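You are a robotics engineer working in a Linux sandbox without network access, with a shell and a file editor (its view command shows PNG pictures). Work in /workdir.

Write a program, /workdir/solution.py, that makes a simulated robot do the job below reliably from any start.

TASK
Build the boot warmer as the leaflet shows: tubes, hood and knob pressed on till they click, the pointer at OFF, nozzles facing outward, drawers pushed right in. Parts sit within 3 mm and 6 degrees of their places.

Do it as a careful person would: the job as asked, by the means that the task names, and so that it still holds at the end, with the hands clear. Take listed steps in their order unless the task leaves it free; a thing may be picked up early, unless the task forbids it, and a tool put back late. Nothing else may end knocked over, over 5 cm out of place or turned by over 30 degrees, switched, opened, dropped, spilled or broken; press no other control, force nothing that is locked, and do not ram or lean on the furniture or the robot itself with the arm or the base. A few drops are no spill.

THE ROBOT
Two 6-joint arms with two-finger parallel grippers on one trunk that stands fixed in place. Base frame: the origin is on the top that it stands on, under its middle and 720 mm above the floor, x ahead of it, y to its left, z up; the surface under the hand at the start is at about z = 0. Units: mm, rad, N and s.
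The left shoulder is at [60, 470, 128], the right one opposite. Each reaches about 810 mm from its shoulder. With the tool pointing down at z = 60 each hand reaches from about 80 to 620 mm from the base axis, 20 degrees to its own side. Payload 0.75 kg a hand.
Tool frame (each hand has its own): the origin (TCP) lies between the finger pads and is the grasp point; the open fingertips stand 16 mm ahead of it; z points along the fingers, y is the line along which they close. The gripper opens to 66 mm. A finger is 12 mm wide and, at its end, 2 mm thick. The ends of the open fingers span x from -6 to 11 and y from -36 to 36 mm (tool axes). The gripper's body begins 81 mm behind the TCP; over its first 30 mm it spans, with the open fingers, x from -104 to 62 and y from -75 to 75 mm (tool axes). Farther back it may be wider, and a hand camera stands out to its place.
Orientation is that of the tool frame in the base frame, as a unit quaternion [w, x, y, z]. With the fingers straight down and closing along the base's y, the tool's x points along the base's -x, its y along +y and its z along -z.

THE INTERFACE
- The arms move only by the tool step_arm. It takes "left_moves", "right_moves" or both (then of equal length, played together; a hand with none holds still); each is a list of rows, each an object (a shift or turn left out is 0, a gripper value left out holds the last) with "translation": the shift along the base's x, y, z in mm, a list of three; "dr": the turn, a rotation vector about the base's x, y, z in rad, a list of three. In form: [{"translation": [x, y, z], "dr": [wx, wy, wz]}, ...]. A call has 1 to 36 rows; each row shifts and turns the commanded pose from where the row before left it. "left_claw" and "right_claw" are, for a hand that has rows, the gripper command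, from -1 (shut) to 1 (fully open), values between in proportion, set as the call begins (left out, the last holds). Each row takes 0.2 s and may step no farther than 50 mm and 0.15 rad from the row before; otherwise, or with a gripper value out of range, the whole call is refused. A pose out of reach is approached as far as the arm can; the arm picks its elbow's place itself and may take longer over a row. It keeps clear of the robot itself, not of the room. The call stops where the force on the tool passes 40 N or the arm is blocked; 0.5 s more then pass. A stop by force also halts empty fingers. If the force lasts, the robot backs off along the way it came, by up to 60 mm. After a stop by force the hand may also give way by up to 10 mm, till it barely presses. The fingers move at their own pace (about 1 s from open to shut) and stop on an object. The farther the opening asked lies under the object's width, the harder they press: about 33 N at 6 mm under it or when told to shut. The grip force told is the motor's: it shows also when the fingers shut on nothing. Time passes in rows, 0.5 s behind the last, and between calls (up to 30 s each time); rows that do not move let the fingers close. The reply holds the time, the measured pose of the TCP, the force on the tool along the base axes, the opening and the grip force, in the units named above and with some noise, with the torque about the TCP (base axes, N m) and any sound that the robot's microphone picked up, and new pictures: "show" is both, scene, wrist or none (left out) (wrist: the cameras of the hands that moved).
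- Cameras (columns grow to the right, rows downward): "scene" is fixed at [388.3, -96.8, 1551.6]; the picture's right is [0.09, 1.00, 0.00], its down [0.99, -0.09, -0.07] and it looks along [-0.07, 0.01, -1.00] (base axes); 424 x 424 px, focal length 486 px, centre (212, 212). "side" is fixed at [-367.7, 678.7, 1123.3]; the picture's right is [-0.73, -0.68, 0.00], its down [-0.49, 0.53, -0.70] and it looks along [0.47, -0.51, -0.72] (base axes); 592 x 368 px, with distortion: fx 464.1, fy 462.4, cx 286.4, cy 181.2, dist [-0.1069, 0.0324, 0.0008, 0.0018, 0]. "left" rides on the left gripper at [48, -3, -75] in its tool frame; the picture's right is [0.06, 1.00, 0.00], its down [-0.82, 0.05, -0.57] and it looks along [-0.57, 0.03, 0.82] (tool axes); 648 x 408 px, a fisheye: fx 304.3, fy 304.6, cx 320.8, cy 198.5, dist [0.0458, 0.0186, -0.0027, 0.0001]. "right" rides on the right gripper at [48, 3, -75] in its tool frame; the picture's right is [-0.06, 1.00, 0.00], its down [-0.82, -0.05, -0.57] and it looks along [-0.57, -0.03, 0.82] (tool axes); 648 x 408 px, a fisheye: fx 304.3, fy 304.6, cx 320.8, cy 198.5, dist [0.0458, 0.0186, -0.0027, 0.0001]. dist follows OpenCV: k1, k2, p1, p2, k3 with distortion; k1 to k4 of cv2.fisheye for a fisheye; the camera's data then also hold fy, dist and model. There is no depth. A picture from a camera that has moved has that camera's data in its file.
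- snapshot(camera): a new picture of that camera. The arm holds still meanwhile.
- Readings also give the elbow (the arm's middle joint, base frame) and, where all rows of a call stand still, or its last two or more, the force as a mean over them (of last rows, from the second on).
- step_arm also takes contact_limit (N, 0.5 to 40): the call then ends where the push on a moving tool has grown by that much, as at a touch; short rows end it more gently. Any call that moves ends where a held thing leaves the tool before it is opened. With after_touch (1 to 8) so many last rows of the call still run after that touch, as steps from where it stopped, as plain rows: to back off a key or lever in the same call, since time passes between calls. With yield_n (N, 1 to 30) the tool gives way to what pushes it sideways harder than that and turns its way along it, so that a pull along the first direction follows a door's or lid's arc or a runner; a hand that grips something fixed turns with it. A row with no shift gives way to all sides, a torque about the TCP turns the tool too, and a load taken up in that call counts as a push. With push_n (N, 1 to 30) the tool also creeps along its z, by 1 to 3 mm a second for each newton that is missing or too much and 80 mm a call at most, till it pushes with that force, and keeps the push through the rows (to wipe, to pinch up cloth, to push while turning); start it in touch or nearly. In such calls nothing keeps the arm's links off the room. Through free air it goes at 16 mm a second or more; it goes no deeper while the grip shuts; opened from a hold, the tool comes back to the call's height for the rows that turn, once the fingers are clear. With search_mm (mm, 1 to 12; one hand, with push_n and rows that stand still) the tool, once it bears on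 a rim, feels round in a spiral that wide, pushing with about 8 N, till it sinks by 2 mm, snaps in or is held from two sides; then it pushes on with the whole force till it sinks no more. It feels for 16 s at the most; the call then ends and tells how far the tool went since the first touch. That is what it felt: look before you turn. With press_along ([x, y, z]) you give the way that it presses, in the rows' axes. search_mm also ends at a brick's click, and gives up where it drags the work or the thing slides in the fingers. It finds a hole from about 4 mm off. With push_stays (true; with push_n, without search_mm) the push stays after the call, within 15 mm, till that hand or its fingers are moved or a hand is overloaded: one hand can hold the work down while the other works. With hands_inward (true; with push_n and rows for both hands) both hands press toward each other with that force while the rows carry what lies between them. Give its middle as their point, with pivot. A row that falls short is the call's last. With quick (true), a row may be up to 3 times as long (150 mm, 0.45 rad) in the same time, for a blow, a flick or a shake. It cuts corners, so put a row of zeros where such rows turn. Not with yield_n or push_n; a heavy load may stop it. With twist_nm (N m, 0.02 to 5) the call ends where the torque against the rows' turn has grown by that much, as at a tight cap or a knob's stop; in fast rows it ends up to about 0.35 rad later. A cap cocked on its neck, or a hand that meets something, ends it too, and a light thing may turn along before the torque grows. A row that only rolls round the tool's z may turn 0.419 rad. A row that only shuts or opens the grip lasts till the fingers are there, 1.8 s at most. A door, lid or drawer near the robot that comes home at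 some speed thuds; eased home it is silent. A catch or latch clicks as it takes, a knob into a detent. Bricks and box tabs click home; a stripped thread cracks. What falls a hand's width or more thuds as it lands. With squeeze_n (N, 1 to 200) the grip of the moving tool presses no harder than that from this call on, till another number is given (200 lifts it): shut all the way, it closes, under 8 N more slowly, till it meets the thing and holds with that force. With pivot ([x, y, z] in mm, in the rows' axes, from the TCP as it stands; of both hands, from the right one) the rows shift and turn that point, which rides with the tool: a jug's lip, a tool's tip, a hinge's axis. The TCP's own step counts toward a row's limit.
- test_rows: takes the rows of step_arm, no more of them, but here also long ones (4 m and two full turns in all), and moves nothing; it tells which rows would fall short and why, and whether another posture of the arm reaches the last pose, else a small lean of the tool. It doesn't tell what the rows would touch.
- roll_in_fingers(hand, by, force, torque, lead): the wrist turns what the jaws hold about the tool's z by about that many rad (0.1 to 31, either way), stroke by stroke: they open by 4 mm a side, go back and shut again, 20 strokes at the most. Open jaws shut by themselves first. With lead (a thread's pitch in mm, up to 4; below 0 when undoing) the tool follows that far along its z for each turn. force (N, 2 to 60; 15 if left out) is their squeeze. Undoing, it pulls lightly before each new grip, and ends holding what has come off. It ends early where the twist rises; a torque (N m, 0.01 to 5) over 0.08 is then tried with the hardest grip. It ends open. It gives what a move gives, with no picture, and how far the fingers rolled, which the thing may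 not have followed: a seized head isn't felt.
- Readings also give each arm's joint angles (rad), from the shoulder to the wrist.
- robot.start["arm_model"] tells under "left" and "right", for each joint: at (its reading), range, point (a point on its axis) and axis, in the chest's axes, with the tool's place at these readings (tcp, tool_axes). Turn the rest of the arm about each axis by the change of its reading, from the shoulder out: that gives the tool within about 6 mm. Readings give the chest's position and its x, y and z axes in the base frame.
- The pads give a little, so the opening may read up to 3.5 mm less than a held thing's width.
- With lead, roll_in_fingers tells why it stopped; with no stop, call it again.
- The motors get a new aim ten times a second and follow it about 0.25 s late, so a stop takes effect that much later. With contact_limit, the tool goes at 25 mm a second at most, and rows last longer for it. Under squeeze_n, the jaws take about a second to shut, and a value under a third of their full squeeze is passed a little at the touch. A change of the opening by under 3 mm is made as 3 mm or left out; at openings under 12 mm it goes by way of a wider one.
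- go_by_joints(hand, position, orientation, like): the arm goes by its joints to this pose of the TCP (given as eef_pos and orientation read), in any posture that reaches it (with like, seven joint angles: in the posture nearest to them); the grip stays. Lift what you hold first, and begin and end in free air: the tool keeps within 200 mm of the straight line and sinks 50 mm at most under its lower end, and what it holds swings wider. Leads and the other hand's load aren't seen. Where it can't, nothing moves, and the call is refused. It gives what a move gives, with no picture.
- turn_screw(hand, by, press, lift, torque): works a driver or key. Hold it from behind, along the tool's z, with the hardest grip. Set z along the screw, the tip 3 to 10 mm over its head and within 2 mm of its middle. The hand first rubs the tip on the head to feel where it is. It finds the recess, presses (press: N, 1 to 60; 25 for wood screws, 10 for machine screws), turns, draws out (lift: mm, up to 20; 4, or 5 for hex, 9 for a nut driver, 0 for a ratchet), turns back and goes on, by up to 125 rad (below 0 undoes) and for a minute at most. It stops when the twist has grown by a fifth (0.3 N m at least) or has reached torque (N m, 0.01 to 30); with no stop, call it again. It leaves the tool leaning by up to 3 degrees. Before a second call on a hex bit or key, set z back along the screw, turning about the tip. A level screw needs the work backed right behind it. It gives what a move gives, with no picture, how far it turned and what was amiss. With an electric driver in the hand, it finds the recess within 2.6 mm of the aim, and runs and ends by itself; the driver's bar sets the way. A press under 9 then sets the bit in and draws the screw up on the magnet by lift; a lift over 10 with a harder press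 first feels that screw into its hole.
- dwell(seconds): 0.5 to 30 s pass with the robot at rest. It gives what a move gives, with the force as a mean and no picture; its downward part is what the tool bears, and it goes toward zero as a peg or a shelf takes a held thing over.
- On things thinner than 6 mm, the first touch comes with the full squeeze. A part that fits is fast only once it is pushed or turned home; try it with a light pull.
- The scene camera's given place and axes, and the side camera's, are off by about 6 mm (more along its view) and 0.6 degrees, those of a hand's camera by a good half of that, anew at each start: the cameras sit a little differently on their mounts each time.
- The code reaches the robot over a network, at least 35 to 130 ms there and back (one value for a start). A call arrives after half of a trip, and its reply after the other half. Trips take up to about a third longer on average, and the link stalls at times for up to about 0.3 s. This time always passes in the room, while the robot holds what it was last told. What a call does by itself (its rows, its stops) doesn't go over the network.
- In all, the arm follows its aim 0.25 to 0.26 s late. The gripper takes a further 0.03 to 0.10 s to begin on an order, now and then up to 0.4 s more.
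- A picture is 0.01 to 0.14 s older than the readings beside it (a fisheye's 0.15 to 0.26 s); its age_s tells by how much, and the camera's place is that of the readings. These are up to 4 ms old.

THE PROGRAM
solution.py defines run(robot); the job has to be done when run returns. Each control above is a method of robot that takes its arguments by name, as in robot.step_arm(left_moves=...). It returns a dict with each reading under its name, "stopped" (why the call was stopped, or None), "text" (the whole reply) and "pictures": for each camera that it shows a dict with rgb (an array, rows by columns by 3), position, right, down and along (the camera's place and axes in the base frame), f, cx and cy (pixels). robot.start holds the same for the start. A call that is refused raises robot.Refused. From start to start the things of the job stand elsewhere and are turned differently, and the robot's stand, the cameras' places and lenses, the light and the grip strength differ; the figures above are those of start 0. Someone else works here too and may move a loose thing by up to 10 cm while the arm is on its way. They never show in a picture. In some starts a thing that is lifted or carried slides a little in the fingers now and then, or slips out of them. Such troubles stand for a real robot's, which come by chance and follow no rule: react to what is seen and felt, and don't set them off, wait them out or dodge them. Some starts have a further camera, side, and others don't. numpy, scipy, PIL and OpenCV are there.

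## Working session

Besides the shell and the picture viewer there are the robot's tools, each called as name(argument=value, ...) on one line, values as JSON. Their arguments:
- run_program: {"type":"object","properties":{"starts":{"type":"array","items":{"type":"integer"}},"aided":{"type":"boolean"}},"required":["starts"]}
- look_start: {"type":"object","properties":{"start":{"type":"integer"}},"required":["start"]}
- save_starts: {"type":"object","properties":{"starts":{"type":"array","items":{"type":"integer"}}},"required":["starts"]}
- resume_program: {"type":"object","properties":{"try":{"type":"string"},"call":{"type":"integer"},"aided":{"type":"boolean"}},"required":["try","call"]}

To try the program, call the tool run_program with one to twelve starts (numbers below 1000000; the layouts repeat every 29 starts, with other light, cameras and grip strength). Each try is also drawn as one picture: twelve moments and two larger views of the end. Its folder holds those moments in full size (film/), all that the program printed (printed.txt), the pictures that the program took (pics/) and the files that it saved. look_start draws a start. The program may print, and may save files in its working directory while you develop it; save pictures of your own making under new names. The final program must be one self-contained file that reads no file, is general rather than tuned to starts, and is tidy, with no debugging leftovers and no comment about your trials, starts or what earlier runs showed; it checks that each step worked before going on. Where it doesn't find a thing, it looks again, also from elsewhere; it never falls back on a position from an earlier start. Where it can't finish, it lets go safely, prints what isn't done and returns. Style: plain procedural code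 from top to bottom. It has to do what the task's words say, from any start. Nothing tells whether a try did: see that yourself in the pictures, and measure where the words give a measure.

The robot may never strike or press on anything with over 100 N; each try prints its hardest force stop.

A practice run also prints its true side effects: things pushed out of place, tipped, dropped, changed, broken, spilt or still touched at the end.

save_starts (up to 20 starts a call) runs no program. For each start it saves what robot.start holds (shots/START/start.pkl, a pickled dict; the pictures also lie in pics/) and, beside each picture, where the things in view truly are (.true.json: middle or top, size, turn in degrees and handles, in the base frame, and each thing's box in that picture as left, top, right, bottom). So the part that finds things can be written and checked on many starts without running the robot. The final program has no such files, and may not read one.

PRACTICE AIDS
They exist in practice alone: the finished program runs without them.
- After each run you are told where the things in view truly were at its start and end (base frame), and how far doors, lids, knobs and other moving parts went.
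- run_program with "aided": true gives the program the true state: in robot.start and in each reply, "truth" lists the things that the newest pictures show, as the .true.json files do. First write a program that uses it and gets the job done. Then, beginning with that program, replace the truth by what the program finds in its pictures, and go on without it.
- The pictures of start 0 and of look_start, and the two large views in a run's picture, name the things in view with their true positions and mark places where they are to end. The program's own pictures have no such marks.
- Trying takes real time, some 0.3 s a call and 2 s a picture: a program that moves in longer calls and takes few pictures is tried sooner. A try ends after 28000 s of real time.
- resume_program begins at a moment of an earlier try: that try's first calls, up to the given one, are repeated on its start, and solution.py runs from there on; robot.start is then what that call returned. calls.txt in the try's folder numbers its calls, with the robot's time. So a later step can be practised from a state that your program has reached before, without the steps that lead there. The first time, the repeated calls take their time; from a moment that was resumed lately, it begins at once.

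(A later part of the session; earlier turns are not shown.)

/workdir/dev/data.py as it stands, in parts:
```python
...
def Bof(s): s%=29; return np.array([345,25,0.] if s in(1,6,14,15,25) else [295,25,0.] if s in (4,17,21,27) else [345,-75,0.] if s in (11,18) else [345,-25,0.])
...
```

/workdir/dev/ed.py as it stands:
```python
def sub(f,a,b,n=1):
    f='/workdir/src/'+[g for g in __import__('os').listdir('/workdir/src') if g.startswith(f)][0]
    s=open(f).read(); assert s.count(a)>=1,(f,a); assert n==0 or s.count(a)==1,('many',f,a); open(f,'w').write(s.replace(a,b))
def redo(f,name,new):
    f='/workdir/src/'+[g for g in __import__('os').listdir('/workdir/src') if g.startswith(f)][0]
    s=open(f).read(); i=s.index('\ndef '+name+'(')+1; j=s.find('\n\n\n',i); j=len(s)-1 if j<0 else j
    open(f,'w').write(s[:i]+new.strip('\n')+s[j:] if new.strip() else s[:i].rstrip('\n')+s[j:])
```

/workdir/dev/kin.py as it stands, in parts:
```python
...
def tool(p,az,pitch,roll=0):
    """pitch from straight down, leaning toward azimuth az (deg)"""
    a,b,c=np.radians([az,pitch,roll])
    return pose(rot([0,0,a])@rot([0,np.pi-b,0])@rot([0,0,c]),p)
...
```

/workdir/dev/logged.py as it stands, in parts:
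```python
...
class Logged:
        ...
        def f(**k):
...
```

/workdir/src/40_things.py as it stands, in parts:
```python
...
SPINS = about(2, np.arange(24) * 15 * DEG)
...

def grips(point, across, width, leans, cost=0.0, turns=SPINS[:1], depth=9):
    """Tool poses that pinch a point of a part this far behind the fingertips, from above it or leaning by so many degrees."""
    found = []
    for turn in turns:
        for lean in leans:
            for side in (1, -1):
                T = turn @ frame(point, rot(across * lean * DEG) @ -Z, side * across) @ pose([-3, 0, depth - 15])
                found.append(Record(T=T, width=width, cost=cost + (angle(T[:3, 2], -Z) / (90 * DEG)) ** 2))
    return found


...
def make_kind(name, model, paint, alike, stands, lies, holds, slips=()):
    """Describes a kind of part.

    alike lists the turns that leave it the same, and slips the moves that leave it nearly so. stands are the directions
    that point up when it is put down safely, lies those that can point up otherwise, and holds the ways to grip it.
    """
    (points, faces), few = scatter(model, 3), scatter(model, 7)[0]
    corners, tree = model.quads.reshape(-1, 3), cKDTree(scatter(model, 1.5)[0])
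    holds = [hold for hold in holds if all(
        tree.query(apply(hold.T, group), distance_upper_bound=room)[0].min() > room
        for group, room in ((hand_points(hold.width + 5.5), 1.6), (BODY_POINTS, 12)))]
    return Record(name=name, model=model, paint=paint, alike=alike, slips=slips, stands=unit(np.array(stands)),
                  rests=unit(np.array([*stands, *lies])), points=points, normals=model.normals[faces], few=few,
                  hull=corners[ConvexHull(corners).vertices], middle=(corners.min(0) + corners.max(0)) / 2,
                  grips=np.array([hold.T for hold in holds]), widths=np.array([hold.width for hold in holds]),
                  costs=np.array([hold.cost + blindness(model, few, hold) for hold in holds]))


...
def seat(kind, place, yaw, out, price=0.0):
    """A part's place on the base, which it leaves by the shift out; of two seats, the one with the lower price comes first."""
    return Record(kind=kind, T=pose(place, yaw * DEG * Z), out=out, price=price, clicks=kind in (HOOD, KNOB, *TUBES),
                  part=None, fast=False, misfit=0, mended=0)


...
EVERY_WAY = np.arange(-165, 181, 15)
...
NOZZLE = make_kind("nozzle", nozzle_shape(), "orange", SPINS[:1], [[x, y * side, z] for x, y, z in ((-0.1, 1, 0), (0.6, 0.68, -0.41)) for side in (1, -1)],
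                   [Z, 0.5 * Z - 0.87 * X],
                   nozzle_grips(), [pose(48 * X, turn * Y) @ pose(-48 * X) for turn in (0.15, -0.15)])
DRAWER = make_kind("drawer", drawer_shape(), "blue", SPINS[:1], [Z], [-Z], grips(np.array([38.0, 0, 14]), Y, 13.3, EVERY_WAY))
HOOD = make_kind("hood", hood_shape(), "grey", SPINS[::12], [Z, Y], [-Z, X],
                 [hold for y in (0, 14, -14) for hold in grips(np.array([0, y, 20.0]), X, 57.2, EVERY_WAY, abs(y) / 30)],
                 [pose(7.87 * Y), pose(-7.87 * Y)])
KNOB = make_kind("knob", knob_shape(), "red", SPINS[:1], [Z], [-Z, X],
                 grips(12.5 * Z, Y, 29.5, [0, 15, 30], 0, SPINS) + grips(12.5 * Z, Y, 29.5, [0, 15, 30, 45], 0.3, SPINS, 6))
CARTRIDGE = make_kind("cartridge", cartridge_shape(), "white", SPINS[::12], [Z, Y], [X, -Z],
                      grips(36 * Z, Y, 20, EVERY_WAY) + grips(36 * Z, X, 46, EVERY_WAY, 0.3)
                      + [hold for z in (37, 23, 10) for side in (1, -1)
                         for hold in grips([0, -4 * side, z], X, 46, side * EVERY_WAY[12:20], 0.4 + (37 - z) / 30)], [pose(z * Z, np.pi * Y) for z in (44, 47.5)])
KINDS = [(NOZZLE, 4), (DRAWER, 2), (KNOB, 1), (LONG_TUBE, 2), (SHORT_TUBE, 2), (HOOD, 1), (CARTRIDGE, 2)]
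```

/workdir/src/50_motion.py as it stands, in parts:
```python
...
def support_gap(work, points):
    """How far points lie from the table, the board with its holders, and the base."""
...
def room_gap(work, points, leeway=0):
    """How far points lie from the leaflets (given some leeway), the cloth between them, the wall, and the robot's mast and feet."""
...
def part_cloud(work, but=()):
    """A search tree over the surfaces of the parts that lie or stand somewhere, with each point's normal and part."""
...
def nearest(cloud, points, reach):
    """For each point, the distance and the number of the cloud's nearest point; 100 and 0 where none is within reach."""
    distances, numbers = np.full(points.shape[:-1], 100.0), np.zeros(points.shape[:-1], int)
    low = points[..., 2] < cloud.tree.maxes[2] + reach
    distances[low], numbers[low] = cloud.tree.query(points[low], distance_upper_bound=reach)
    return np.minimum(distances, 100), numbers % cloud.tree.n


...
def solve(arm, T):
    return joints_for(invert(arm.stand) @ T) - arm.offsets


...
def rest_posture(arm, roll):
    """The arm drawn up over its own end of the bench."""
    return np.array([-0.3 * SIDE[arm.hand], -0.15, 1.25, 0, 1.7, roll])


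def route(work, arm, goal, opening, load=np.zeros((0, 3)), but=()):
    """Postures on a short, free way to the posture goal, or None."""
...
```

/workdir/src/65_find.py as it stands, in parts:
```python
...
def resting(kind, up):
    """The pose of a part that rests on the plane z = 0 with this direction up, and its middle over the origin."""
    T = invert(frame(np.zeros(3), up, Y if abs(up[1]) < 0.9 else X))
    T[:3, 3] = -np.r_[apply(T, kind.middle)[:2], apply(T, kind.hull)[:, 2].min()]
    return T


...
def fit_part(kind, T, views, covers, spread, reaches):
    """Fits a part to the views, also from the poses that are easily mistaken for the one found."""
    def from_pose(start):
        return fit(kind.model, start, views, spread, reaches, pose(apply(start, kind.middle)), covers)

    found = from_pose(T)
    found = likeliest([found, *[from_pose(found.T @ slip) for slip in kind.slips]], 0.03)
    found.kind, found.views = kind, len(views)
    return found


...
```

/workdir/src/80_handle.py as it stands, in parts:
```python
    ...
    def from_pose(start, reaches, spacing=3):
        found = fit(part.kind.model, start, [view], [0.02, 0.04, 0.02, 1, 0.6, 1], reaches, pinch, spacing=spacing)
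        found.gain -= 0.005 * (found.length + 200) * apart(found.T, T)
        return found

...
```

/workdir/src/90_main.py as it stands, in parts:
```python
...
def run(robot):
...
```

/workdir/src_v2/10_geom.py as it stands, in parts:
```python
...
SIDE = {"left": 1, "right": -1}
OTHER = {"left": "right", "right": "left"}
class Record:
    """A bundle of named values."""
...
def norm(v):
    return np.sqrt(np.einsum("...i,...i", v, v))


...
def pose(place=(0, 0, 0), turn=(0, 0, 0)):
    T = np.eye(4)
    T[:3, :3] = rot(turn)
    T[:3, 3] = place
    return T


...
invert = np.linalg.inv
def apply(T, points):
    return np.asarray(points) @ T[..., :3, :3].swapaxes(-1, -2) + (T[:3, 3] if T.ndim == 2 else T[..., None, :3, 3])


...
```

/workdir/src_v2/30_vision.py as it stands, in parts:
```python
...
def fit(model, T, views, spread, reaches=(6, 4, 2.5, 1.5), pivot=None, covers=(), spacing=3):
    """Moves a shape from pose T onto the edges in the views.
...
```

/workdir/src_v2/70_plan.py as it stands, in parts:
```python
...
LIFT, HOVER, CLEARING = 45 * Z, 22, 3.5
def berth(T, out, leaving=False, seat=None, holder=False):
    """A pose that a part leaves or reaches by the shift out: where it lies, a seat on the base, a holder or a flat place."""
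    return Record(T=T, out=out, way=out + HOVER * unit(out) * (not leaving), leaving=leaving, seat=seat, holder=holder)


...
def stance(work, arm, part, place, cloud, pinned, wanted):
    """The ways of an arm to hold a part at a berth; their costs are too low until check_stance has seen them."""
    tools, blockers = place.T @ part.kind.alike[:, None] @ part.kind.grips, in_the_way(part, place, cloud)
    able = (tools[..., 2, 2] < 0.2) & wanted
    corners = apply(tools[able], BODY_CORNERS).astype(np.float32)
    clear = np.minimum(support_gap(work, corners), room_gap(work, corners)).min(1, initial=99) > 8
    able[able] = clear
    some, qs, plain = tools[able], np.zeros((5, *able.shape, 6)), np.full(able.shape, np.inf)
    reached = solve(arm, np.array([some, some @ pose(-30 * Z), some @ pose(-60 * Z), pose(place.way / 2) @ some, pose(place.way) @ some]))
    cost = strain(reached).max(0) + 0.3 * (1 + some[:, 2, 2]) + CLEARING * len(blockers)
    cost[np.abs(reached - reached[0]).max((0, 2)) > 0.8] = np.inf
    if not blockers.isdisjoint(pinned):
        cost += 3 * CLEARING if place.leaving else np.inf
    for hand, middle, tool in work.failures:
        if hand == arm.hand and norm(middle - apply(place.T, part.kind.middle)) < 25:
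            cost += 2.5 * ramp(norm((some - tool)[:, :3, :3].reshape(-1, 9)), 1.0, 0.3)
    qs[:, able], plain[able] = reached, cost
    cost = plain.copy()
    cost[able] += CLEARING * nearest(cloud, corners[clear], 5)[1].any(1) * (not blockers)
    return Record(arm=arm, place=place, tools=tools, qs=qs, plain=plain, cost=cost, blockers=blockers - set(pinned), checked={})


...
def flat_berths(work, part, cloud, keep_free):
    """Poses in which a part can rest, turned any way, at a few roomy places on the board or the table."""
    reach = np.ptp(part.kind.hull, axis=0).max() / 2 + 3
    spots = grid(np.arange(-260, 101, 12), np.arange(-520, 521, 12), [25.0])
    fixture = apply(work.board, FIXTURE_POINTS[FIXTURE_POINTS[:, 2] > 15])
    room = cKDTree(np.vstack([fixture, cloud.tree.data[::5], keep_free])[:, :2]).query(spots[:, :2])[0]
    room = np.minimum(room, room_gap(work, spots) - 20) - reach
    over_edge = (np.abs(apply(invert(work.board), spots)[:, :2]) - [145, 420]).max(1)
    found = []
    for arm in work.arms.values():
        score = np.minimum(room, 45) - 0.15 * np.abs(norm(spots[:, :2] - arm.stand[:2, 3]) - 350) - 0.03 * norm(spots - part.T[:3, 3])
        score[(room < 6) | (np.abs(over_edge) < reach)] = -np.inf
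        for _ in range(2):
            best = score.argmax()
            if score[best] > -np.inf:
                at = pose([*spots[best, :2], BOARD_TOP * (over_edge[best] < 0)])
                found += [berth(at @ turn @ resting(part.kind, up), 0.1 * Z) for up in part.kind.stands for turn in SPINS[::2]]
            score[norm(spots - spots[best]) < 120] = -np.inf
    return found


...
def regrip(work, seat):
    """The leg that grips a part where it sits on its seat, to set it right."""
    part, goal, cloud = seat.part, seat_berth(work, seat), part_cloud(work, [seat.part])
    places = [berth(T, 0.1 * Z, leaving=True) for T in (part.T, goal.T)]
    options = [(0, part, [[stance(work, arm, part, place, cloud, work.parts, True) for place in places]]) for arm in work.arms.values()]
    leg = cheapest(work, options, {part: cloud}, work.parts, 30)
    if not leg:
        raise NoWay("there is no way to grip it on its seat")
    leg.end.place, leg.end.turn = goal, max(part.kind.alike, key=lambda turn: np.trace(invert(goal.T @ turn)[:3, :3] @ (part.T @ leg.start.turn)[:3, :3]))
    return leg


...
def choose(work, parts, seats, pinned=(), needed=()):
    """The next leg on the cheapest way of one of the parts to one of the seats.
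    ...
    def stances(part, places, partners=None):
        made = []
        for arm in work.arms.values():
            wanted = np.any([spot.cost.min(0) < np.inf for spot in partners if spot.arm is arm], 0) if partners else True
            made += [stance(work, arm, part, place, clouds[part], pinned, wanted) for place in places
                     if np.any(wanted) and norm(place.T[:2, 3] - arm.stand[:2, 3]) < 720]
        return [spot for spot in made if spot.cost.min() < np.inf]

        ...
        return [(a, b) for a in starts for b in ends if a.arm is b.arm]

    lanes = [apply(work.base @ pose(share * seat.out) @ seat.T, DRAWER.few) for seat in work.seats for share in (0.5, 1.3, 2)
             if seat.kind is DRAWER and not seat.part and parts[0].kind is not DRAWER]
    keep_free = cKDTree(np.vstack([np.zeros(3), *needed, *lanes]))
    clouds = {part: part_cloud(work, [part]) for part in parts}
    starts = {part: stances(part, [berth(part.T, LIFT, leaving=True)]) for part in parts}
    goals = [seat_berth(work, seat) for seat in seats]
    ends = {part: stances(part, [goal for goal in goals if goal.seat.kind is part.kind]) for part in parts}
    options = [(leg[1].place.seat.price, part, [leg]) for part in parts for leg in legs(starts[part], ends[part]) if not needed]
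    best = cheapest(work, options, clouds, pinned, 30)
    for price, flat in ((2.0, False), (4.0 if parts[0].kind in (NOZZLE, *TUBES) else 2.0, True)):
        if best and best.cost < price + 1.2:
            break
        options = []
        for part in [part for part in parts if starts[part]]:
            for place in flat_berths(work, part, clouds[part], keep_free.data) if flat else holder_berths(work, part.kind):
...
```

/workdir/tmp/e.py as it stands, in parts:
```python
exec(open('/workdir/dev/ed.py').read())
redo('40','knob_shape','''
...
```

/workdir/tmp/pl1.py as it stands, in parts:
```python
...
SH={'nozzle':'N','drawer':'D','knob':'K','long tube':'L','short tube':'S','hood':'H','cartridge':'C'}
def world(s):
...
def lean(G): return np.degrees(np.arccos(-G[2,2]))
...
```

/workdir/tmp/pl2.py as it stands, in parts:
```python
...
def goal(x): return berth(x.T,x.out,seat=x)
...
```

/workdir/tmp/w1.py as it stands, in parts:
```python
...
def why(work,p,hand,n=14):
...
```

```bash
cd /workdir && ls tmp/parts*.pkl | wc -l; cat dev/data.py | cut -c1-200; cat > tmp/e1.py <<'E'
exec(open('/workdir/dev/ed.py').read())
# upside down is unlikely
sub('65','''        return fit(kind.model, start, views, spread, reaches, pose(apply(start, kind.middle)), covers)

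    found = from_pose(T)''','''        found = fit(kind.model, start, views, spread, reaches, pose(apply(start, kind.middle)), covers)
        found.gain -= 0.15 * (found.length + 200) * (found.T[2, 2] < -0.7)
        return found

    found = from_pose(T)''')
sub('65','''    """Fits a part to the views, also from the poses that are easily mistaken for the one found."""''','''    """Fits a part to the views, also from the poses that are easily mistaken for the one found; upside down is the least likely."""''')
E
python3 tmp/e1.py; sed -n 1,200p src/20_mesh.py | head -95
```

```text
27
exec(open('/workdir/dev/lib.py').read())
import json
BYNAME={'long':LONG_TUBE,'shor':SHORT_TUBE,'oran':NOZZLE,'blue':DRAWER,'grey':HOOD,'red ':KNOB,'whit':CARTRIDGE}
def Bof(s): s%=29; return np.array([345,25,0.] if s in(1,6,14,15,25) else [295,25,0.] if s in (4,17,21,27) else [345,-75,0.] if s in (11,18) else [345,-25,0.])
def runs():
    R={}
    for f in sorted(glob.glob('/workdir/runs/01[1-9]_start*/log.pkl')):
        d=os.path.dirname(f)
        if 'Traceback' not in open(d+'/out.txt').read(): R[int(d.split('start')[1])]=d
    return dict(sorted(R.items()))
def load(s):
    d=runs()[s]; res,log=pickle.load(open(d+'/log.pkl','rb'))[:2]
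    work=Record(arms=res['arms'],mast=res['mast'],parts=[],board=np.eye(4),base=np.eye(4),unseen_height=0,dice=np.random.default_rng(0)); V={}
    for h,arm in work.arms.items():
        V[h]=[]; files=sorted(glob.glob(f'{d}/pics/*_{h}.png'))[1:]
        for f,r in zip(files,[r for n,k,r in log if h in r['pictures']][:len(res[h])]):
            p=dict(r['pictures'][h],rgb=cv2.imread(f)[...,::-1]); arm.q=read_joints(r,h); arm.opening=r[h+'_opening']; V[h].append(look(arm,dict(pictures={h:p})))
        arm.q=rest_posture(arm,0)
    truth=[]
    for t in [t for f in glob.glob(f'/workdir/shots/{s%29}/pics/*.true.json') for t in json.load(open(f))['things']]+[t for n,k,r in log for t in r.get('truth',[])]:
        if t['name'][:4] in BYNAME and not any(norm(t['centre']-Bof(s)-u.at)<8 for u in truth): truth.append(Record(kind=BYNAME[t['name'][:4]],at=t['centre']-Bof(s),yaw=t['yaw'],tilt=t['tilt']))
    return work,V,truth


# ---------------------------------------------------------------- shapes

def circle(radius, z, at=(0, 0), n=24):
    a = np.arange(n) * 2 * np.pi / n
    radius = radius * (1 + 3.3 / n ** 2)
    return np.column_stack([at[0] + radius * np.cos(a), at[1] + radius * np.sin(a), np.full(n, float(z))])


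def rectangle(half_x, half_y, z, at=(0, 0), corner=0):
    points = []
    for k, (i, j) in enumerate([(1, 1), (-1, 1), (-1, -1), (1, -1)]):
        for a in (k + np.linspace(0, 1, 5 if corner else 1)) * np.pi / 2:
            points.append([at[0] + i * (half_x - corner) + corner * np.cos(a),
                           at[1] + j * (half_y - corner) + corner * np.sin(a), z])
    return np.array(points, float)


def loft(rings, paints, T=np.eye(4)):
    """A skin over anticlockwise rings, closed at both ends; paints is one name, or one for each band and cap."""
    ends = [np.tile(ring.mean(0), (len(ring), 1)) for ring in (rings[0], rings[-1])]
    rings = apply(T, np.array([ends[0], *rings, ends[1]]))
    return rings, [paints] * (len(rings) - 1) if isinstance(paints, str) else paints


def lathe(profile, paints, at=(0, 0), n=24):
    return loft([circle(radius, z, at, n) for radius, z in profile], paints)


def block(low, high, paint):
    half, at = (np.array(high) - low) / 2, (np.array(high) + low) / 2
    return loft([rectangle(half[0], half[1], z, at) for z in (low[2], high[2])], paint)


def patch(rings, paints, T=np.eye(4)):
    """A flat print on a surface: its outlines from the outside in, and the paints around and within them."""
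    middle = rings[0].mean(0)
    rim = middle + (rings[0] - middle) * 1.01
    return apply(T, np.array([rim, *rings, np.tile(middle, (len(rim), 1))])), paints


def shape(*skins):
    """Joins skins into faces with normals and paints, and the edges between the faces."""
    quads, paints, ends, sides = [], [], [], []
    for rings, names in skins:
        n, first = rings.shape[1], len(quads)
        for k, name in enumerate(names):
            for i in range(n):
                j, face = (i + 1) % n, first + k * n + i
                quads.append([rings[k, i], rings[k, j], rings[k + 1, j], rings[k + 1, i]])
                paints.append(name)
                ends.append([rings[k, j], rings[k + 1, j]])
                sides.append([face, first + k * n + j])
                if k:
                    ends.append([rings[k, i], rings[k, j]])
                    sides.append([face, face - n])
    quads, paints, sides = np.array(quads), np.array(paints), np.array(sides)
    normals = unit(np.cross(quads[:, 2] - quads[:, 0], quads[:, 3] - quads[:, 1]))
    sharp = (normals[sides[:, 0]] * normals[sides[:, 1]]).sum(1) < 0.75
    return Record(skins=skins, quads=quads, normals=normals, middles=quads.mean(1), paints=paints, ends=np.array(ends),
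                  sides=sides, sharp=sharp, printed=paints[sides[:, 0]] != paints[sides[:, 1]])


def scatter(model, spacing):
    """Points about spacing apart on a shape's faces, and the face of each."""
    points, faces = [], []
    for face, (a, b, c, d) in enumerate(model.quads):
        counts = [int(max(norm(b - a), norm(c - d)) * 2 / spacing) + 2, int(max(norm(d - a), norm(c - b)) * 2 / spacing) + 2]
        u, v = grid(*[np.linspace(0, 1, count) for count in counts]).T[..., None]
        points.append((a * (1 - u) + b * u) * (1 - v) + (d * (1 - u) + c * u) * v)
        faces += [face] * len(u)
    points = np.vstack(points)
    keep = np.unique(np.round(points / spacing), axis=0, return_index=True)[1]
    return points[keep], np.array(faces)[keep]


def hidden(model, eye, points, margin=1.0):
    """Which points the shape covers as seen from eye; all in the shape's frame."""
    height = ((model.middles - eye) * model.normals).sum(1)
    front = height < -1e-6
    corners, lines = model.quads[front] - eye, points - eye
    walls = np.cross(corners, np.roll(corners, -1, 1)).transpose(1, 2, 0)
    through = (lines @ walls[0] <= 1e-6) & (lines @ walls[1] <= 1e-6)
    through &= (lines @ walls[2] <= 1e-6) & (lines @ walls[3] <= 1e-6)
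    i, j = np.nonzero(through)
    share = height[front][j] / np.minimum((lines[i] * model.normals[front][j]).sum(1), -1e-9)
    covered = np.zeros(len(points), bool)
    covered[i[(1 - share) * norm(lines[i]) > margin]] = True
    return covered
```

```bash
cd /workdir && export OMP_NUM_THREADS=1 OPENBLAS_NUM_THREADS=1; cat > tmp/e1.py <<'E'
exec(open('/workdir/dev/ed.py').read())
sub('40','''def grips(point, across, width, leans, cost=0.0, turns=SPINS[:1], depth=9):
    """Tool poses that pinch a point of a part this far behind the fingertips, from above it or leaning by so many degrees."""''',
'''def grips(point, across, width, leans, cost=0.0, turns=SPINS[:1], depth=9, firm=True):
    """Tool poses that pinch a point of a part depth behind the fingertips, from above it or leaning by so many degrees.

    A grip that is not firm will do to move the part, but not to fit it.
    """''')
sub('40','Record(T=T, width=width, cost=','Record(T=T, width=width, firm=firm, cost=')
sub('40','''widths=np.array([hold.width for hold in holds]),
''','''widths=np.array([hold.width for hold in holds]),
                  firm=np.array([hold.firm for hold in holds]),
''')
sub('40','''[Z], [-Z], grips(np.array([38.0, 0, 14]), Y, 13.3, EVERY_WAY))''','''[Z], [-Z, X], grips(np.array([38.0, 0, 14]), Y, 13.3, EVERY_WAY)
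                   + [hold for x in (-34, -14, 4) for hold in grips(np.array([x, 0, 12.0]), Y, 57.4, EVERY_WAY[8:15], 2.5, depth=7, firm=False)])''')
sub('40','''[hold for y in (0, 14, -14) for hold in grips(np.array([0, y, 20.0]), X, 57.2, EVERY_WAY, abs(y) / 30)],''',
'''[hold for y, cost in ((0, 0), (14, 0.5), (-14, 0.5), (29, 2.5), (-29, 2.5))
                  for hold in grips(np.array([0, y, 20.0]), X, 57.2, EVERY_WAY, cost, firm=cost < 1)],''')
sub('40','''[0, 15, 30, 45], 0.3, SPINS, 6))''','''[0, 15, 30, 45], 0.3, SPINS, 6)
                 + grips(9 * Z, Y, 29.5, [60, 90, 115, 135, 160], 1, SPINS[::2], 5, False))''')
sub('70','''    ends = {part: stances(part, [goal for goal in goals if goal.seat.kind is part.kind]) for part in parts}''','''    ends = {part: stances(part, [goal for goal in goals if goal.seat.kind is part.kind]) for part in parts}''')
sub('70','''    able = (tools[..., 2, 2] < 0.2) & wanted
''','''    able = (tools[..., 2, 2] < 0.2) & wanted & (part.kind.firm if place.seat else True)
''')
sub('70','''                found += [berth(at @ turn @ resting(part.kind, up), 0.1 * Z) for up in part.kind.stands for turn in SPINS[::2]]''',
'''                found += [berth(at @ turn @ resting(part.kind, up), 0.1 * Z) for up in ups for turn in SPINS[::2]]''')
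sub('70','''    found = []
    for arm in work.arms.values():
        score''','''    found, ups = [], part.kind.stands if part.T[2, 2] > -0.7 else part.kind.rests
    for arm in work.arms.values():
        score''')
sub('70','work.parts, True) for place in places]]) for arm','work.parts, part.kind.firm) for place in places]]) for arm')
E
python3 tmp/e1.py; cat > tmp/mc.py <<'E'
__name__='x'; exec(open('/workdir/tmp/pl1.py').read())
def note(*a): pass
LAY=sorted(int(f.split('parts')[1][:-4]) for f in glob.glob('/workdir/tmp/parts*.pkl'))
def prep(s):
    w=world(s); w.failures=[]; w.B=Bof(s); return w
def seated(work,kind):
    for st in work.steps:
        if st[0].kind is kind: return st
        for x in st:
            c=[p for p in work.parts if p.kind is x.kind and not p.seat]
            if not c: continue
            p=min(c,key=lambda p:norm(p.T[:3,3]-x.T[:3,3])); p.T=x.T; p.seat=x; x.part=p
def toss(work,p,dice,drop):
    mid=apply(p.T,p.kind.middle); cloud=part_cloud(work,[p])
    for _ in range(300):
        a=dice.uniform(0,6.28); r=dice.uniform(10,100); at=mid[:2]+r*np.array([np.cos(a),np.sin(a)])
        ups=p.kind.rests if drop else p.kind.stands[:1] if p.kind in (HOOD,CARTRIDGE) else p.kind.stands
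        if p.kind in TUBES or p.kind is NOZZLE: ups=p.kind.stands
        if p.kind is DRAWER: ups=ups[:2]
        if p.kind is HOOD: ups=ups[:3]
        up=ups[dice.integers(len(ups))]; T=pose([*at,9*(abs(at[0])<145 and abs(at[1])<420)],dice.uniform(0,6.28)*Z)@resting(p.kind,up)
        P=apply(T,p.kind.points)
        if support_gap(work,P).min()>-.5 and room_gap(work,P).min()>2 and nearest(cloud,P,10)[0].min()>3 and abs(P[:,1]).max()<615 and (P[:,0]+work.B[0]).min()>20: p.T=T; return up
def play(work,seats,only=None,most=8):
    line=[]
    for k in range(most):
        free=[x for x in seats if not x.part]; parts=[p for p in work.parts if p.kind is seats[0].kind and not p.seat and only in (None,p)]
        if not free or not parts: return True,line
        t0=time.time()
        try: leg=choose(work,parts,free)
        except NoWay as e: line.append('!!NOWAY %s %s'%(SH[parts[0].kind.name],[apply(p.T,p.kind.middle).astype(int) for p in parts])); return False,line
        dt=time.time()-t0; arm,part=leg.arm,leg.part; G=part.kind.grips[leg.grip]; o=work.arms[OTHER[arm.hand]]; o.q=rest_posture(o,0); bad=''
        q=solve(arm,leg.start.tool@pose(-60*Z))
        if route(work,arm,q,leg.start.opening) is None: bad+='!R1'
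        arm.q=solve(arm,pose(LIFT)@leg.start.tool); q=solve(arm,pose(leg.end.place.way)@leg.end.tool)
        if route(work,arm,q,part.kind.widths[leg.grip],apply(invert(G),part.kind.few),[part]) is None: bad+='!R2'
        arm.q=solve(arm,leg.end.tool@pose(-60*Z)); pl=leg.end.place; part.T=pl.T@leg.end.turn
        if pl.seat: pl.seat.part,part.seat=part,pl.seat
        line.append('%s%s%s:%.1f/%.0f%s%s'%(SH[part.kind.name],arm.hand[0],'' if pl.seat else '>h' if pl.holder else '>f',leg.cost,lean(G),bad,'(%.0fs)'%dt if dt>8 else ''))
    return not [p for p in work.parts if p.kind is seats[0].kind and not p.seat and only in (None,p)],line+['END']
def case(seed):
    dice=np.random.default_rng(seed); s=LAY[dice.integers(len(LAY))]; kind=KINDS[seed%7][0]; work=prep(s); seats=seated(work,kind)
    c=[p for p in work.parts if p.kind is kind]
    if not c: return None
    p=c[dice.integers(len(c))]; up=toss(work,p,dice,seed//7%2); return work,seats,p,s,up
if os.environ.get('MODE')=='lay':
  for s in map(int,sys.argv[1:]):
    if s not in LAY: continue
    work=prep(s); t0=time.time(); L=[]
    for seats in work.steps: L+=play(work,seats,most=12)[1]
    print(s,'%.0fs'%(time.time()-t0),' '.join(L),flush=True)
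if os.environ.get('MODE')=='mc':
  for seed in (range(*map(int,sys.argv[1:3])) if sys.argv[1]!='l' else map(int,sys.argv[2:])):
    c=case(seed)
    if not c or c[4] is None: continue
    work,seats,p,s,up=c; at=apply(p.T,p.kind.middle).astype(int); t0=time.time(); ok,line=play(work,seats,p)
    print('ok ' if ok else 'BAD',seed,'lay',s,SH[p.kind.name],at,up.round(1),'%.0fs'%(time.time()-t0),' '.join(line),flush=True)
E
(MODE=mc timeout 550 python3 tmp/mc.py 0 140 > tmp/o1.txt 2>&1 & MODE=mc timeout 550 python3 tmp/mc.py 140 280 > tmp/o2.txt 2>&1; wait); cat tmp/o1.txt tmp/o2.txt | wc -l;  cat tmp/o1.txt tmp/o2.txt | grep -v "^ok" | cut -c1-150;  cat tmp/o1.txt tmp/o2.txt | grep  "^ok" | grep '!R' | cut -c1-150
```

```text
278
BAD 9 lay 11 K [-232 -195   14] [1. 0. 0.] 1s !!NOWAY K [array([-232, -195,   14])]
BAD 23 lay 0 K [   0 -355   23] [1. 0. 0.] 1s !!NOWAY K [array([   0, -355,   23])]
BAD 41 lay 17 C [-239 -309   22] [-0. -0. -1.] 2s !!NOWAY C [array([-239, -309,   22])]
BAD 55 lay 26 C [-181 -372   22] [0. 0. 1.] 1s !!NOWAY C [array([-181, -372,   22])]
BAD 93 lay 25 K [-232 -366   14] [1. 0. 0.] 1s !!NOWAY K [array([-232, -366,   14])]
BAD 111 lay 12 C [ 25 291  32] [1. 0. 0.] 1s !!NOWAY C [array([ 25, 291,  32])]
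BAD 121 lay 7 K [ -87 -282   18] [-0. -0. -1.] 5s Kr>f:16.5/135 Kl>f:16.6/135 Kl>f:15.4/135 !!NOWAY K [array([-92, 200,  23])]
BAD 140 lay 16 N [ 109 -133   33] [ 0.6 -0.7 -0.4] 7s !!NOWAY N [array([ 109, -133,   33])]
BAD 177 lay 18 K [-129 -286   18] [-0. -0. -1.] 4s Kr>f:16.7/135 Kl>f:16.5/135 Kr>f:15.9/135 !!NOWAY K [array([ -56, -196,   23])]
BAD 218 lay 15 D [-215 -237   12] [-0. -0. -1.] 0s !!NOWAY D [array([-215, -237,   12])]
BAD 232 lay 17 D [-184 -226   12] [-0. -0. -1.] 1s !!NOWAY D [array([-184, -226,   12])]
BAD 237 lay 21 C [136  74  31] [-0. -0. -1.] 1s !!NOWAY C [array([136,  74,  31])]
BAD 261 lay 12 K [-149 -432   14] [1. 0. 0.] 0s !!NOWAY K [array([-149, -432,   14])]
BAD 275 lay 5 K [ -35 -367   23] [1. 0. 0.] 0s !!NOWAY K [array([ -35, -367,   23])]
```

```bash
cd /workdir && export OMP_NUM_THREADS=1 OPENBLAS_NUM_THREADS=1; cat > tmp/w2.py <<'E'
exec(open('/workdir/tmp/mc.py').read()); exec('def why'+open('/workdir/tmp/w1.py').read().split('def why')[1])
for seed in sys.argv[1:]:
    work,seats,p,s,up=case(int(seed)); print('##',seed,'yaw',np.degrees(np.arctan2(p.T[1,0],p.T[0,0])).round())
    for h in SIDE:
        if norm(p.T[:2,3]-work.arms[h].stand[:2,3])<650: why(work,p,h,int(os.environ.get('N',6)))
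E
python3 tmp/w2.py 23 275 55 111 218 | cut -c1-210; python3 -c "
exec(open('/workdir/dev/run.py').read())
import collections
print(collections.Counter((round(np.degrees(np.arccos(-G[2,2]))),round(c,1)) for G,c in zip(KNOB.grips,KNOB.costs)))
print(collections.Counter((round(np.degrees(np.arccos(-G[2,2]))),round(w)) for G,w in zip(DRAWER.grips,DRAWER.widths)))"
```

```text
## 23 yaw 0.0
knob [  -0.46 -355.47   23.56] up [1. 0. 0.]
blockers []
   348 [3. 2. 9.] lean 90 tz[ 0.3 -0.4 -0.9] ty[-0.6  0.7 -0.5] strain 0.0 fs/fr/bs/br/guard/fix/loose [ -1.2 148.7  45.3 131.  110.3  -1.2  52. ] q[ 0.7  0.   2.3 -0.7  0.9  0.5] cost inf
   150 [ 2.  0. 14.] lean 45 tz[ 0.5  0.5 -0.7] ty[-0.7  0.8  0. ] strain 0.5 fs/fr/bs/br/guard/fix/loose [ -1.1 110.8  21.7  82.6  37.7  -1.1  52. ] q[-0.  -0.1  2.7  1.8  0.5 -2.4] cost 3.4
   349 [3. 2. 9.] lean 90 tz[ 0.3 -0.4 -0.9] ty[ 0.6 -0.7  0.5] strain 0.4 fs/fr/bs/br/guard/fix/loose [ -1.2 151.   45.3  95.9  57.   -1.2  52. ] q[ 0.7  0.   2.4 -0.7  0.9 -2.7] cost inf
   151 [ 2.  0. 15.] lean 45 tz[ 0.5  0.5 -0.7] ty[ 0.7 -0.8  0. ] strain 0.5 fs/fr/bs/br/guard/fix/loose [ -1.2 117.7   4.5  31.1  -0.9  -1.2  52. ] q[-0.1 -0.1  2.8  1.8  0.5  0.7] cost inf
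   338 [4. 0. 9.] lean 90 tz[ 0.  0. -1.] ty[-0.7  0.8  0. ] strain 0.0 fs/fr/bs/br/guard/fix/loose [ -2.  148.6  73.6 122.2 127.4  -2.   52. ] q[ 0.3  0.   2.2  0.   0.9 -0.4] cost inf
   448 [ 3. -2.  9.] lean 90 tz[-0.3  0.4 -0.9] ty[-0.6  0.7  0.5] strain 0.0 fs/fr/bs/br/guard/fix/loose [ -2.2 129.8  40.1  84.3 148.2  -2.2  -6.5] q[ 0.   0.2  2.   0.4  1.2 -0.9] cost inf
## 275 yaw 0.0
knob [ -35.3  -367.77   23.56] up [1. 0. 0.]
blockers []
   338 [4. 0. 9.] lean 90 tz[ 0.  0. -1.] ty[-0.3  1.   0. ] strain 0.0 fs/fr/bs/br/guard/fix/loose [  9.5 143.7  79.6 121.9  90.4   9.5  52. ] q[ 0.3 -0.1  2.4 -0.   0.9  0. ] cost 2.2
   340 [3. 0. 7.] lean 115 tz[-0.4 -0.1 -0.9] ty[-0.3  1.   0. ] strain 0.0 fs/fr/bs/br/guard/fix/loose [  8.2 150.6  33.1  77.9 133.5   8.2  -6.1] q[0.3 0.2 2.1 0.  1.3 0. ] cost 6.5
   348 [3. 2. 9.] lean 90 tz[ 0.1 -0.5 -0.9] ty[-0.2  0.8 -0.5] strain 0.0 fs/fr/bs/br/guard/fix/loose [ -1.2 143.8  45.3 119.   93.4  -1.2  52. ] q[ 0.7  0.1  2.3 -0.6  1.1  0.8] cost inf
   349 [3. 2. 9.] lean 90 tz[ 0.1 -0.5 -0.9] ty[ 0.2 -0.8  0.5] strain 0.0 fs/fr/bs/br/guard/fix/loose [ -1.2 143.9  45.3  92.2  51.   -1.2  52. ] q[ 0.7  0.1  2.3 -0.6  1.1 -2.4] cost inf
   449 [ 3. -2.  9.] lean 90 tz[-0.1  0.5 -0.9] ty[ 0.2 -0.8 -0.5] strain 0.0 fs/fr/bs/br/guard/fix/loose [ -1.2 140.   53.7  86.3  45.4  -1.2  16.6] q[-0.1  0.   2.4  0.6  1.   2.4] cost inf
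   448 [ 3. -2.  9.] lean 90 tz[-0.1  0.5 -0.9] ty[-0.2  0.8  0.5] strain 0.0 fs/fr/bs/br/guard/fix/loose [ -1.2 138.8  54.3 113.6  90.5  -1.2  17. ] q[-0.1  0.1  2.3  0.6  1.  -0.7] cost inf
## 55 yaw -19.0
cartridge [-181.35 -372.93   22.  ] up [0. 0. 1.]
blockers []
   114 [ 0.  4. 37.] lean 30 tz[-0.2 -0.5 -0.9] ty[ 0.9 -0.3  0. ] strain 0.7 fs/fr/bs/br/guard/fix/loose [18.9 11.7 57.7 17.6 -6.  -6.  52. ] q[ 0.9 -0.2  2.5 -0.2  1.3  2.9] cost inf
   99 [ 0. -4. 37.] lean 30 tz[-0.2 -0.5 -0.9] ty[ 0.9 -0.3  0. ] strain 0.7 fs/fr/bs/br/guard/fix/loose [18.9 11.7 57.7 17.6 -6.  -6.  52. ] q[ 0.9 -0.2  2.5 -0.2  1.3  2.9] cost inf
   131 [ 0. -4. 23.] lean 30 tz[-0.2 -0.5 -0.9] ty[ 0.9 -0.3  0. ] strain 0.8 fs/fr/bs/br/guard/fix/loose [ 6.3  3.  43.7 16.6 -6.  -6.  52. ] q[ 0.9 -0.1  2.6 -0.2  1.2  2.9] cost inf
   146 [ 0.  4. 23.] lean 30 tz[-0.2 -0.5 -0.9] ty[ 0.9 -0.3  0. ] strain 0.8 fs/fr/bs/br/guard/fix/loose [ 6.3  3.  43.7 16.6 -6.  -6.  52. ] q[ 0.9 -0.1  2.6 -0.2  1.2  2.9] cost inf
   163 [ 0. -4. 10.] lean 30 tz[-0.2 -0.5 -0.9] ty[ 0.9 -0.3  0. ] strain 0.9 fs/fr/bs/br/guard/fix/loose [-1.3  3.  30.7 16.6 -6.  -6.  52. ] q[ 0.9 -0.1  2.6 -0.2  1.1  2.9] cost inf
   178 [ 0.  4. 10.] lean 30 tz[-0.2 -0.5 -0.9] ty[ 0.9 -0.3  0. ] strain 0.9 fs/fr/bs/br/guard/fix/loose [-1.3  3.  30.7 16.6 -6.  -6.  52. ] q[ 0.9 -0.1  2.6 -0.2  1.1  2.9] cost inf
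## 111 yaw 0.0
cartridge [ 25.36 291.25  32.  ] up [1. 0. 0.]
blockers []
   34 [ 0.  0. 36.] lean 90 tz[ 0. -0. -1.] ty[0.5 0.9 0. ] strain 0.0 fs/fr/bs/br/guard/fix/loose [ 14.  144.7  78.  107.1 185.3  14.   18.2] q[-0.6  0.2  2.   0.   1.  -0.1] cost 1.3
   11 [ 0.  0. 36.] lean 90 tz[ 0.  0. -1.] ty[0.5 0.9 0. ] strain 0.0 fs/fr/bs/br/guard/fix/loose [ 14.  144.7  78.  107.1 185.3  14.   18.2] q[-0.6  0.2  2.   0.   1.  -0.1] cost 1.3
   36 [-0.  0. 36.] lean 105 tz[-0.2  0.1 -1. ] ty[0.5 0.9 0. ] strain 0.0 fs/fr/bs/br/guard/fix/loose [ 13.2 141.3  64.3  73.6 209.   13.2  16.9] q[-0.6  0.4  1.8 -0.   1.3 -0. ] cost 1.6
   9 [ 0.  0. 36.] lean 105 tz[-0.2  0.1 -1. ] ty[0.5 0.9 0. ] strain 0.0 fs/fr/bs/br/guard/fix/loose [ 13.2 141.3  64.3  73.6 209.   13.2  16.9] q[-0.6  0.4  1.8 -0.   1.3 -0. ] cost 1.6
   13 [-0.  0. 36.] lean 75 tz[ 0.2 -0.1 -1. ] ty[0.5 0.9 0. ] strain 0.0 fs/fr/bs/br/guard/fix/loose [ 13.1 144.   69.1 141.9 161.8  13.1  19.5] q[-0.6  0.1  2.2  0.   0.6 -0.1] cost 0.9
   32 [ 0.  0. 36.] lean 75 tz[ 0.2 -0.1 -1. ] ty[0.5 0.9 0. ] strain 0.0 fs/fr/bs/br/guard/fix/loose [ 13.1 144.   69.1 141.9 161.8  13.1  19.5] q[-0.6  0.1  2.2  0.   0.6 -0.1] cost 0.9
## 218 yaw -123.0
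drawer [-215.49 -237.89   12.55] up [ 0.  0. -1.]
blockers []
   23 [38.  0. 14.] lean 180 tz[ 0.  0. -1.] ty[ 0.8 -0.5  0. ] strain 0.3 fs/fr/bs/br/guard/fix/loose [  2.2  99.9  77.3  59.   22.7 -11.9  52. ] q[ 1.4 -0.1  2.5 -0.   0.8 -2.8] cost inf
   15 [38.  0. 14.] lean 120 tz[ 0.5  0.7 -0.5] ty[-0.8  0.5  0. ] strain inf fs/fr/bs/br/guard/fix/loose [  2.1  36.6  -9.3   8.2 -31.5 -31.5  52. ] q[ 2.1  0.1  3.  -2.1  1.1 -3.1] cost inf
   21 [38.  0. 14.] lean 165 tz[ 0.1  0.2 -1. ] ty[-0.8  0.5  0. ] strain 0.3 fs/fr/bs/br/guard/fix/loose [  1.3  85.3  63.   63.9  36.6 -68.3  52. ] q[ 1.5 -0.3  2.7 -0.2  0.5  0.6] cost inf
   22 [38.  0. 14.] lean 165 tz[ 0.1  0.2 -1. ] ty[ 0.8 -0.5  0. ] strain 0.3 fs/fr/bs/br/guard/fix/loose [  1.4  86.2  66.2  32.4  -9.8 -73.1  52. ] q[ 1.5 -0.3  2.7 -0.2  0.5 -2.5] cost inf
   16 [38.  0. 14.] lean 120 tz[ 0.5  0.7 -0.5] ty[ 0.8 -0.5  0. ] strain inf fs/fr/bs/br/guard/fix/loose [  3.   41.9 -47.9 -39.2 -55.3 -55.3  52. ] q[ 2.1  0.2  3.  -2.1  1.1  0.1] cost inf
   18 [38.  0. 14.] lean 135 tz[ 0.4  0.6 -0.7] ty[ 0.8 -0.5  0. ] strain inf fs/fr/bs/br/guard/fix/loose [  1.8  56.6  -9.9 -20.3 -44.7 -74.9  52. ] q[ 1.9 -0.2  3.  -1.9  0.6 -0.5] cost inf
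Counter({(0, np.float64(0.1)): 44, (30, np.float64(0.6)): 32, (0, np.float64(0.5)): 32, (45, np.float64(0.8)): 26, (15, np.float64(0.2)): 24, (30, np.float64(0.9)): 24, (15, np.float64(0.5)): 22, (15, np.float64(0.6)): 21, (135, np.float64(3.5)): 20, (15, np.float64(0.1)): 16, (0, np.float64(0.4)): 16, (90, np.float64(2.2)): 15, (160, np.float64(4.3)): 15, (30, np.float64(0.3)): 12, (115, np.float64(3.1)): 10, (45, np.float64(1.1)): 9, (115, np.float64(2.9)): 9, (160, np.float64(4.4)): 9, (15, np.float64(0.3)): 8, (30, np.float64(0.7)): 8, (60, np.float64(1.5)): 8, (60, np.float64(1.9)): 8, (30, np.float64(0.4)): 7, (45, np.float64(1.0)): 7, (30, np.float64(0.5)): 6, (30, np.float64(0.2)): 5, (45, np.float64(0.9)): 5, (15, np.float64(0.4)): 5, (90, np.float64(2.3)): 5, (0, np.float64(0.2)): 4, (90, np.float64(2.1)): 4, (60, np.float64(1.6)): 4, (115, np.float64(2.8)): 3, (135, np.float64(3.6)): 3, (30, np.float64(0.8)): 2, (60, np.float64(1.8)): 2, (115, np.float64(3.0)): 2, (60, np.float64(2.0)): 2, (45, np.float64(0.7)): 1, (135, np.float64(3.4)): 1})
Counter({(15, 57): 12, (30, 57): 10, (45, 57): 9, (0, 57): 6, (15, 13): 2, (30, 13): 2, (45, 13): 2, (60, 13): 2, (75, 13): 2, (90, 13): 2, (105, 13): 2, (120, 13): 2, (135, 13): 2, (150, 13): 2, (165, 13): 2, (0, 13): 1, (180, 13): 1})
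```

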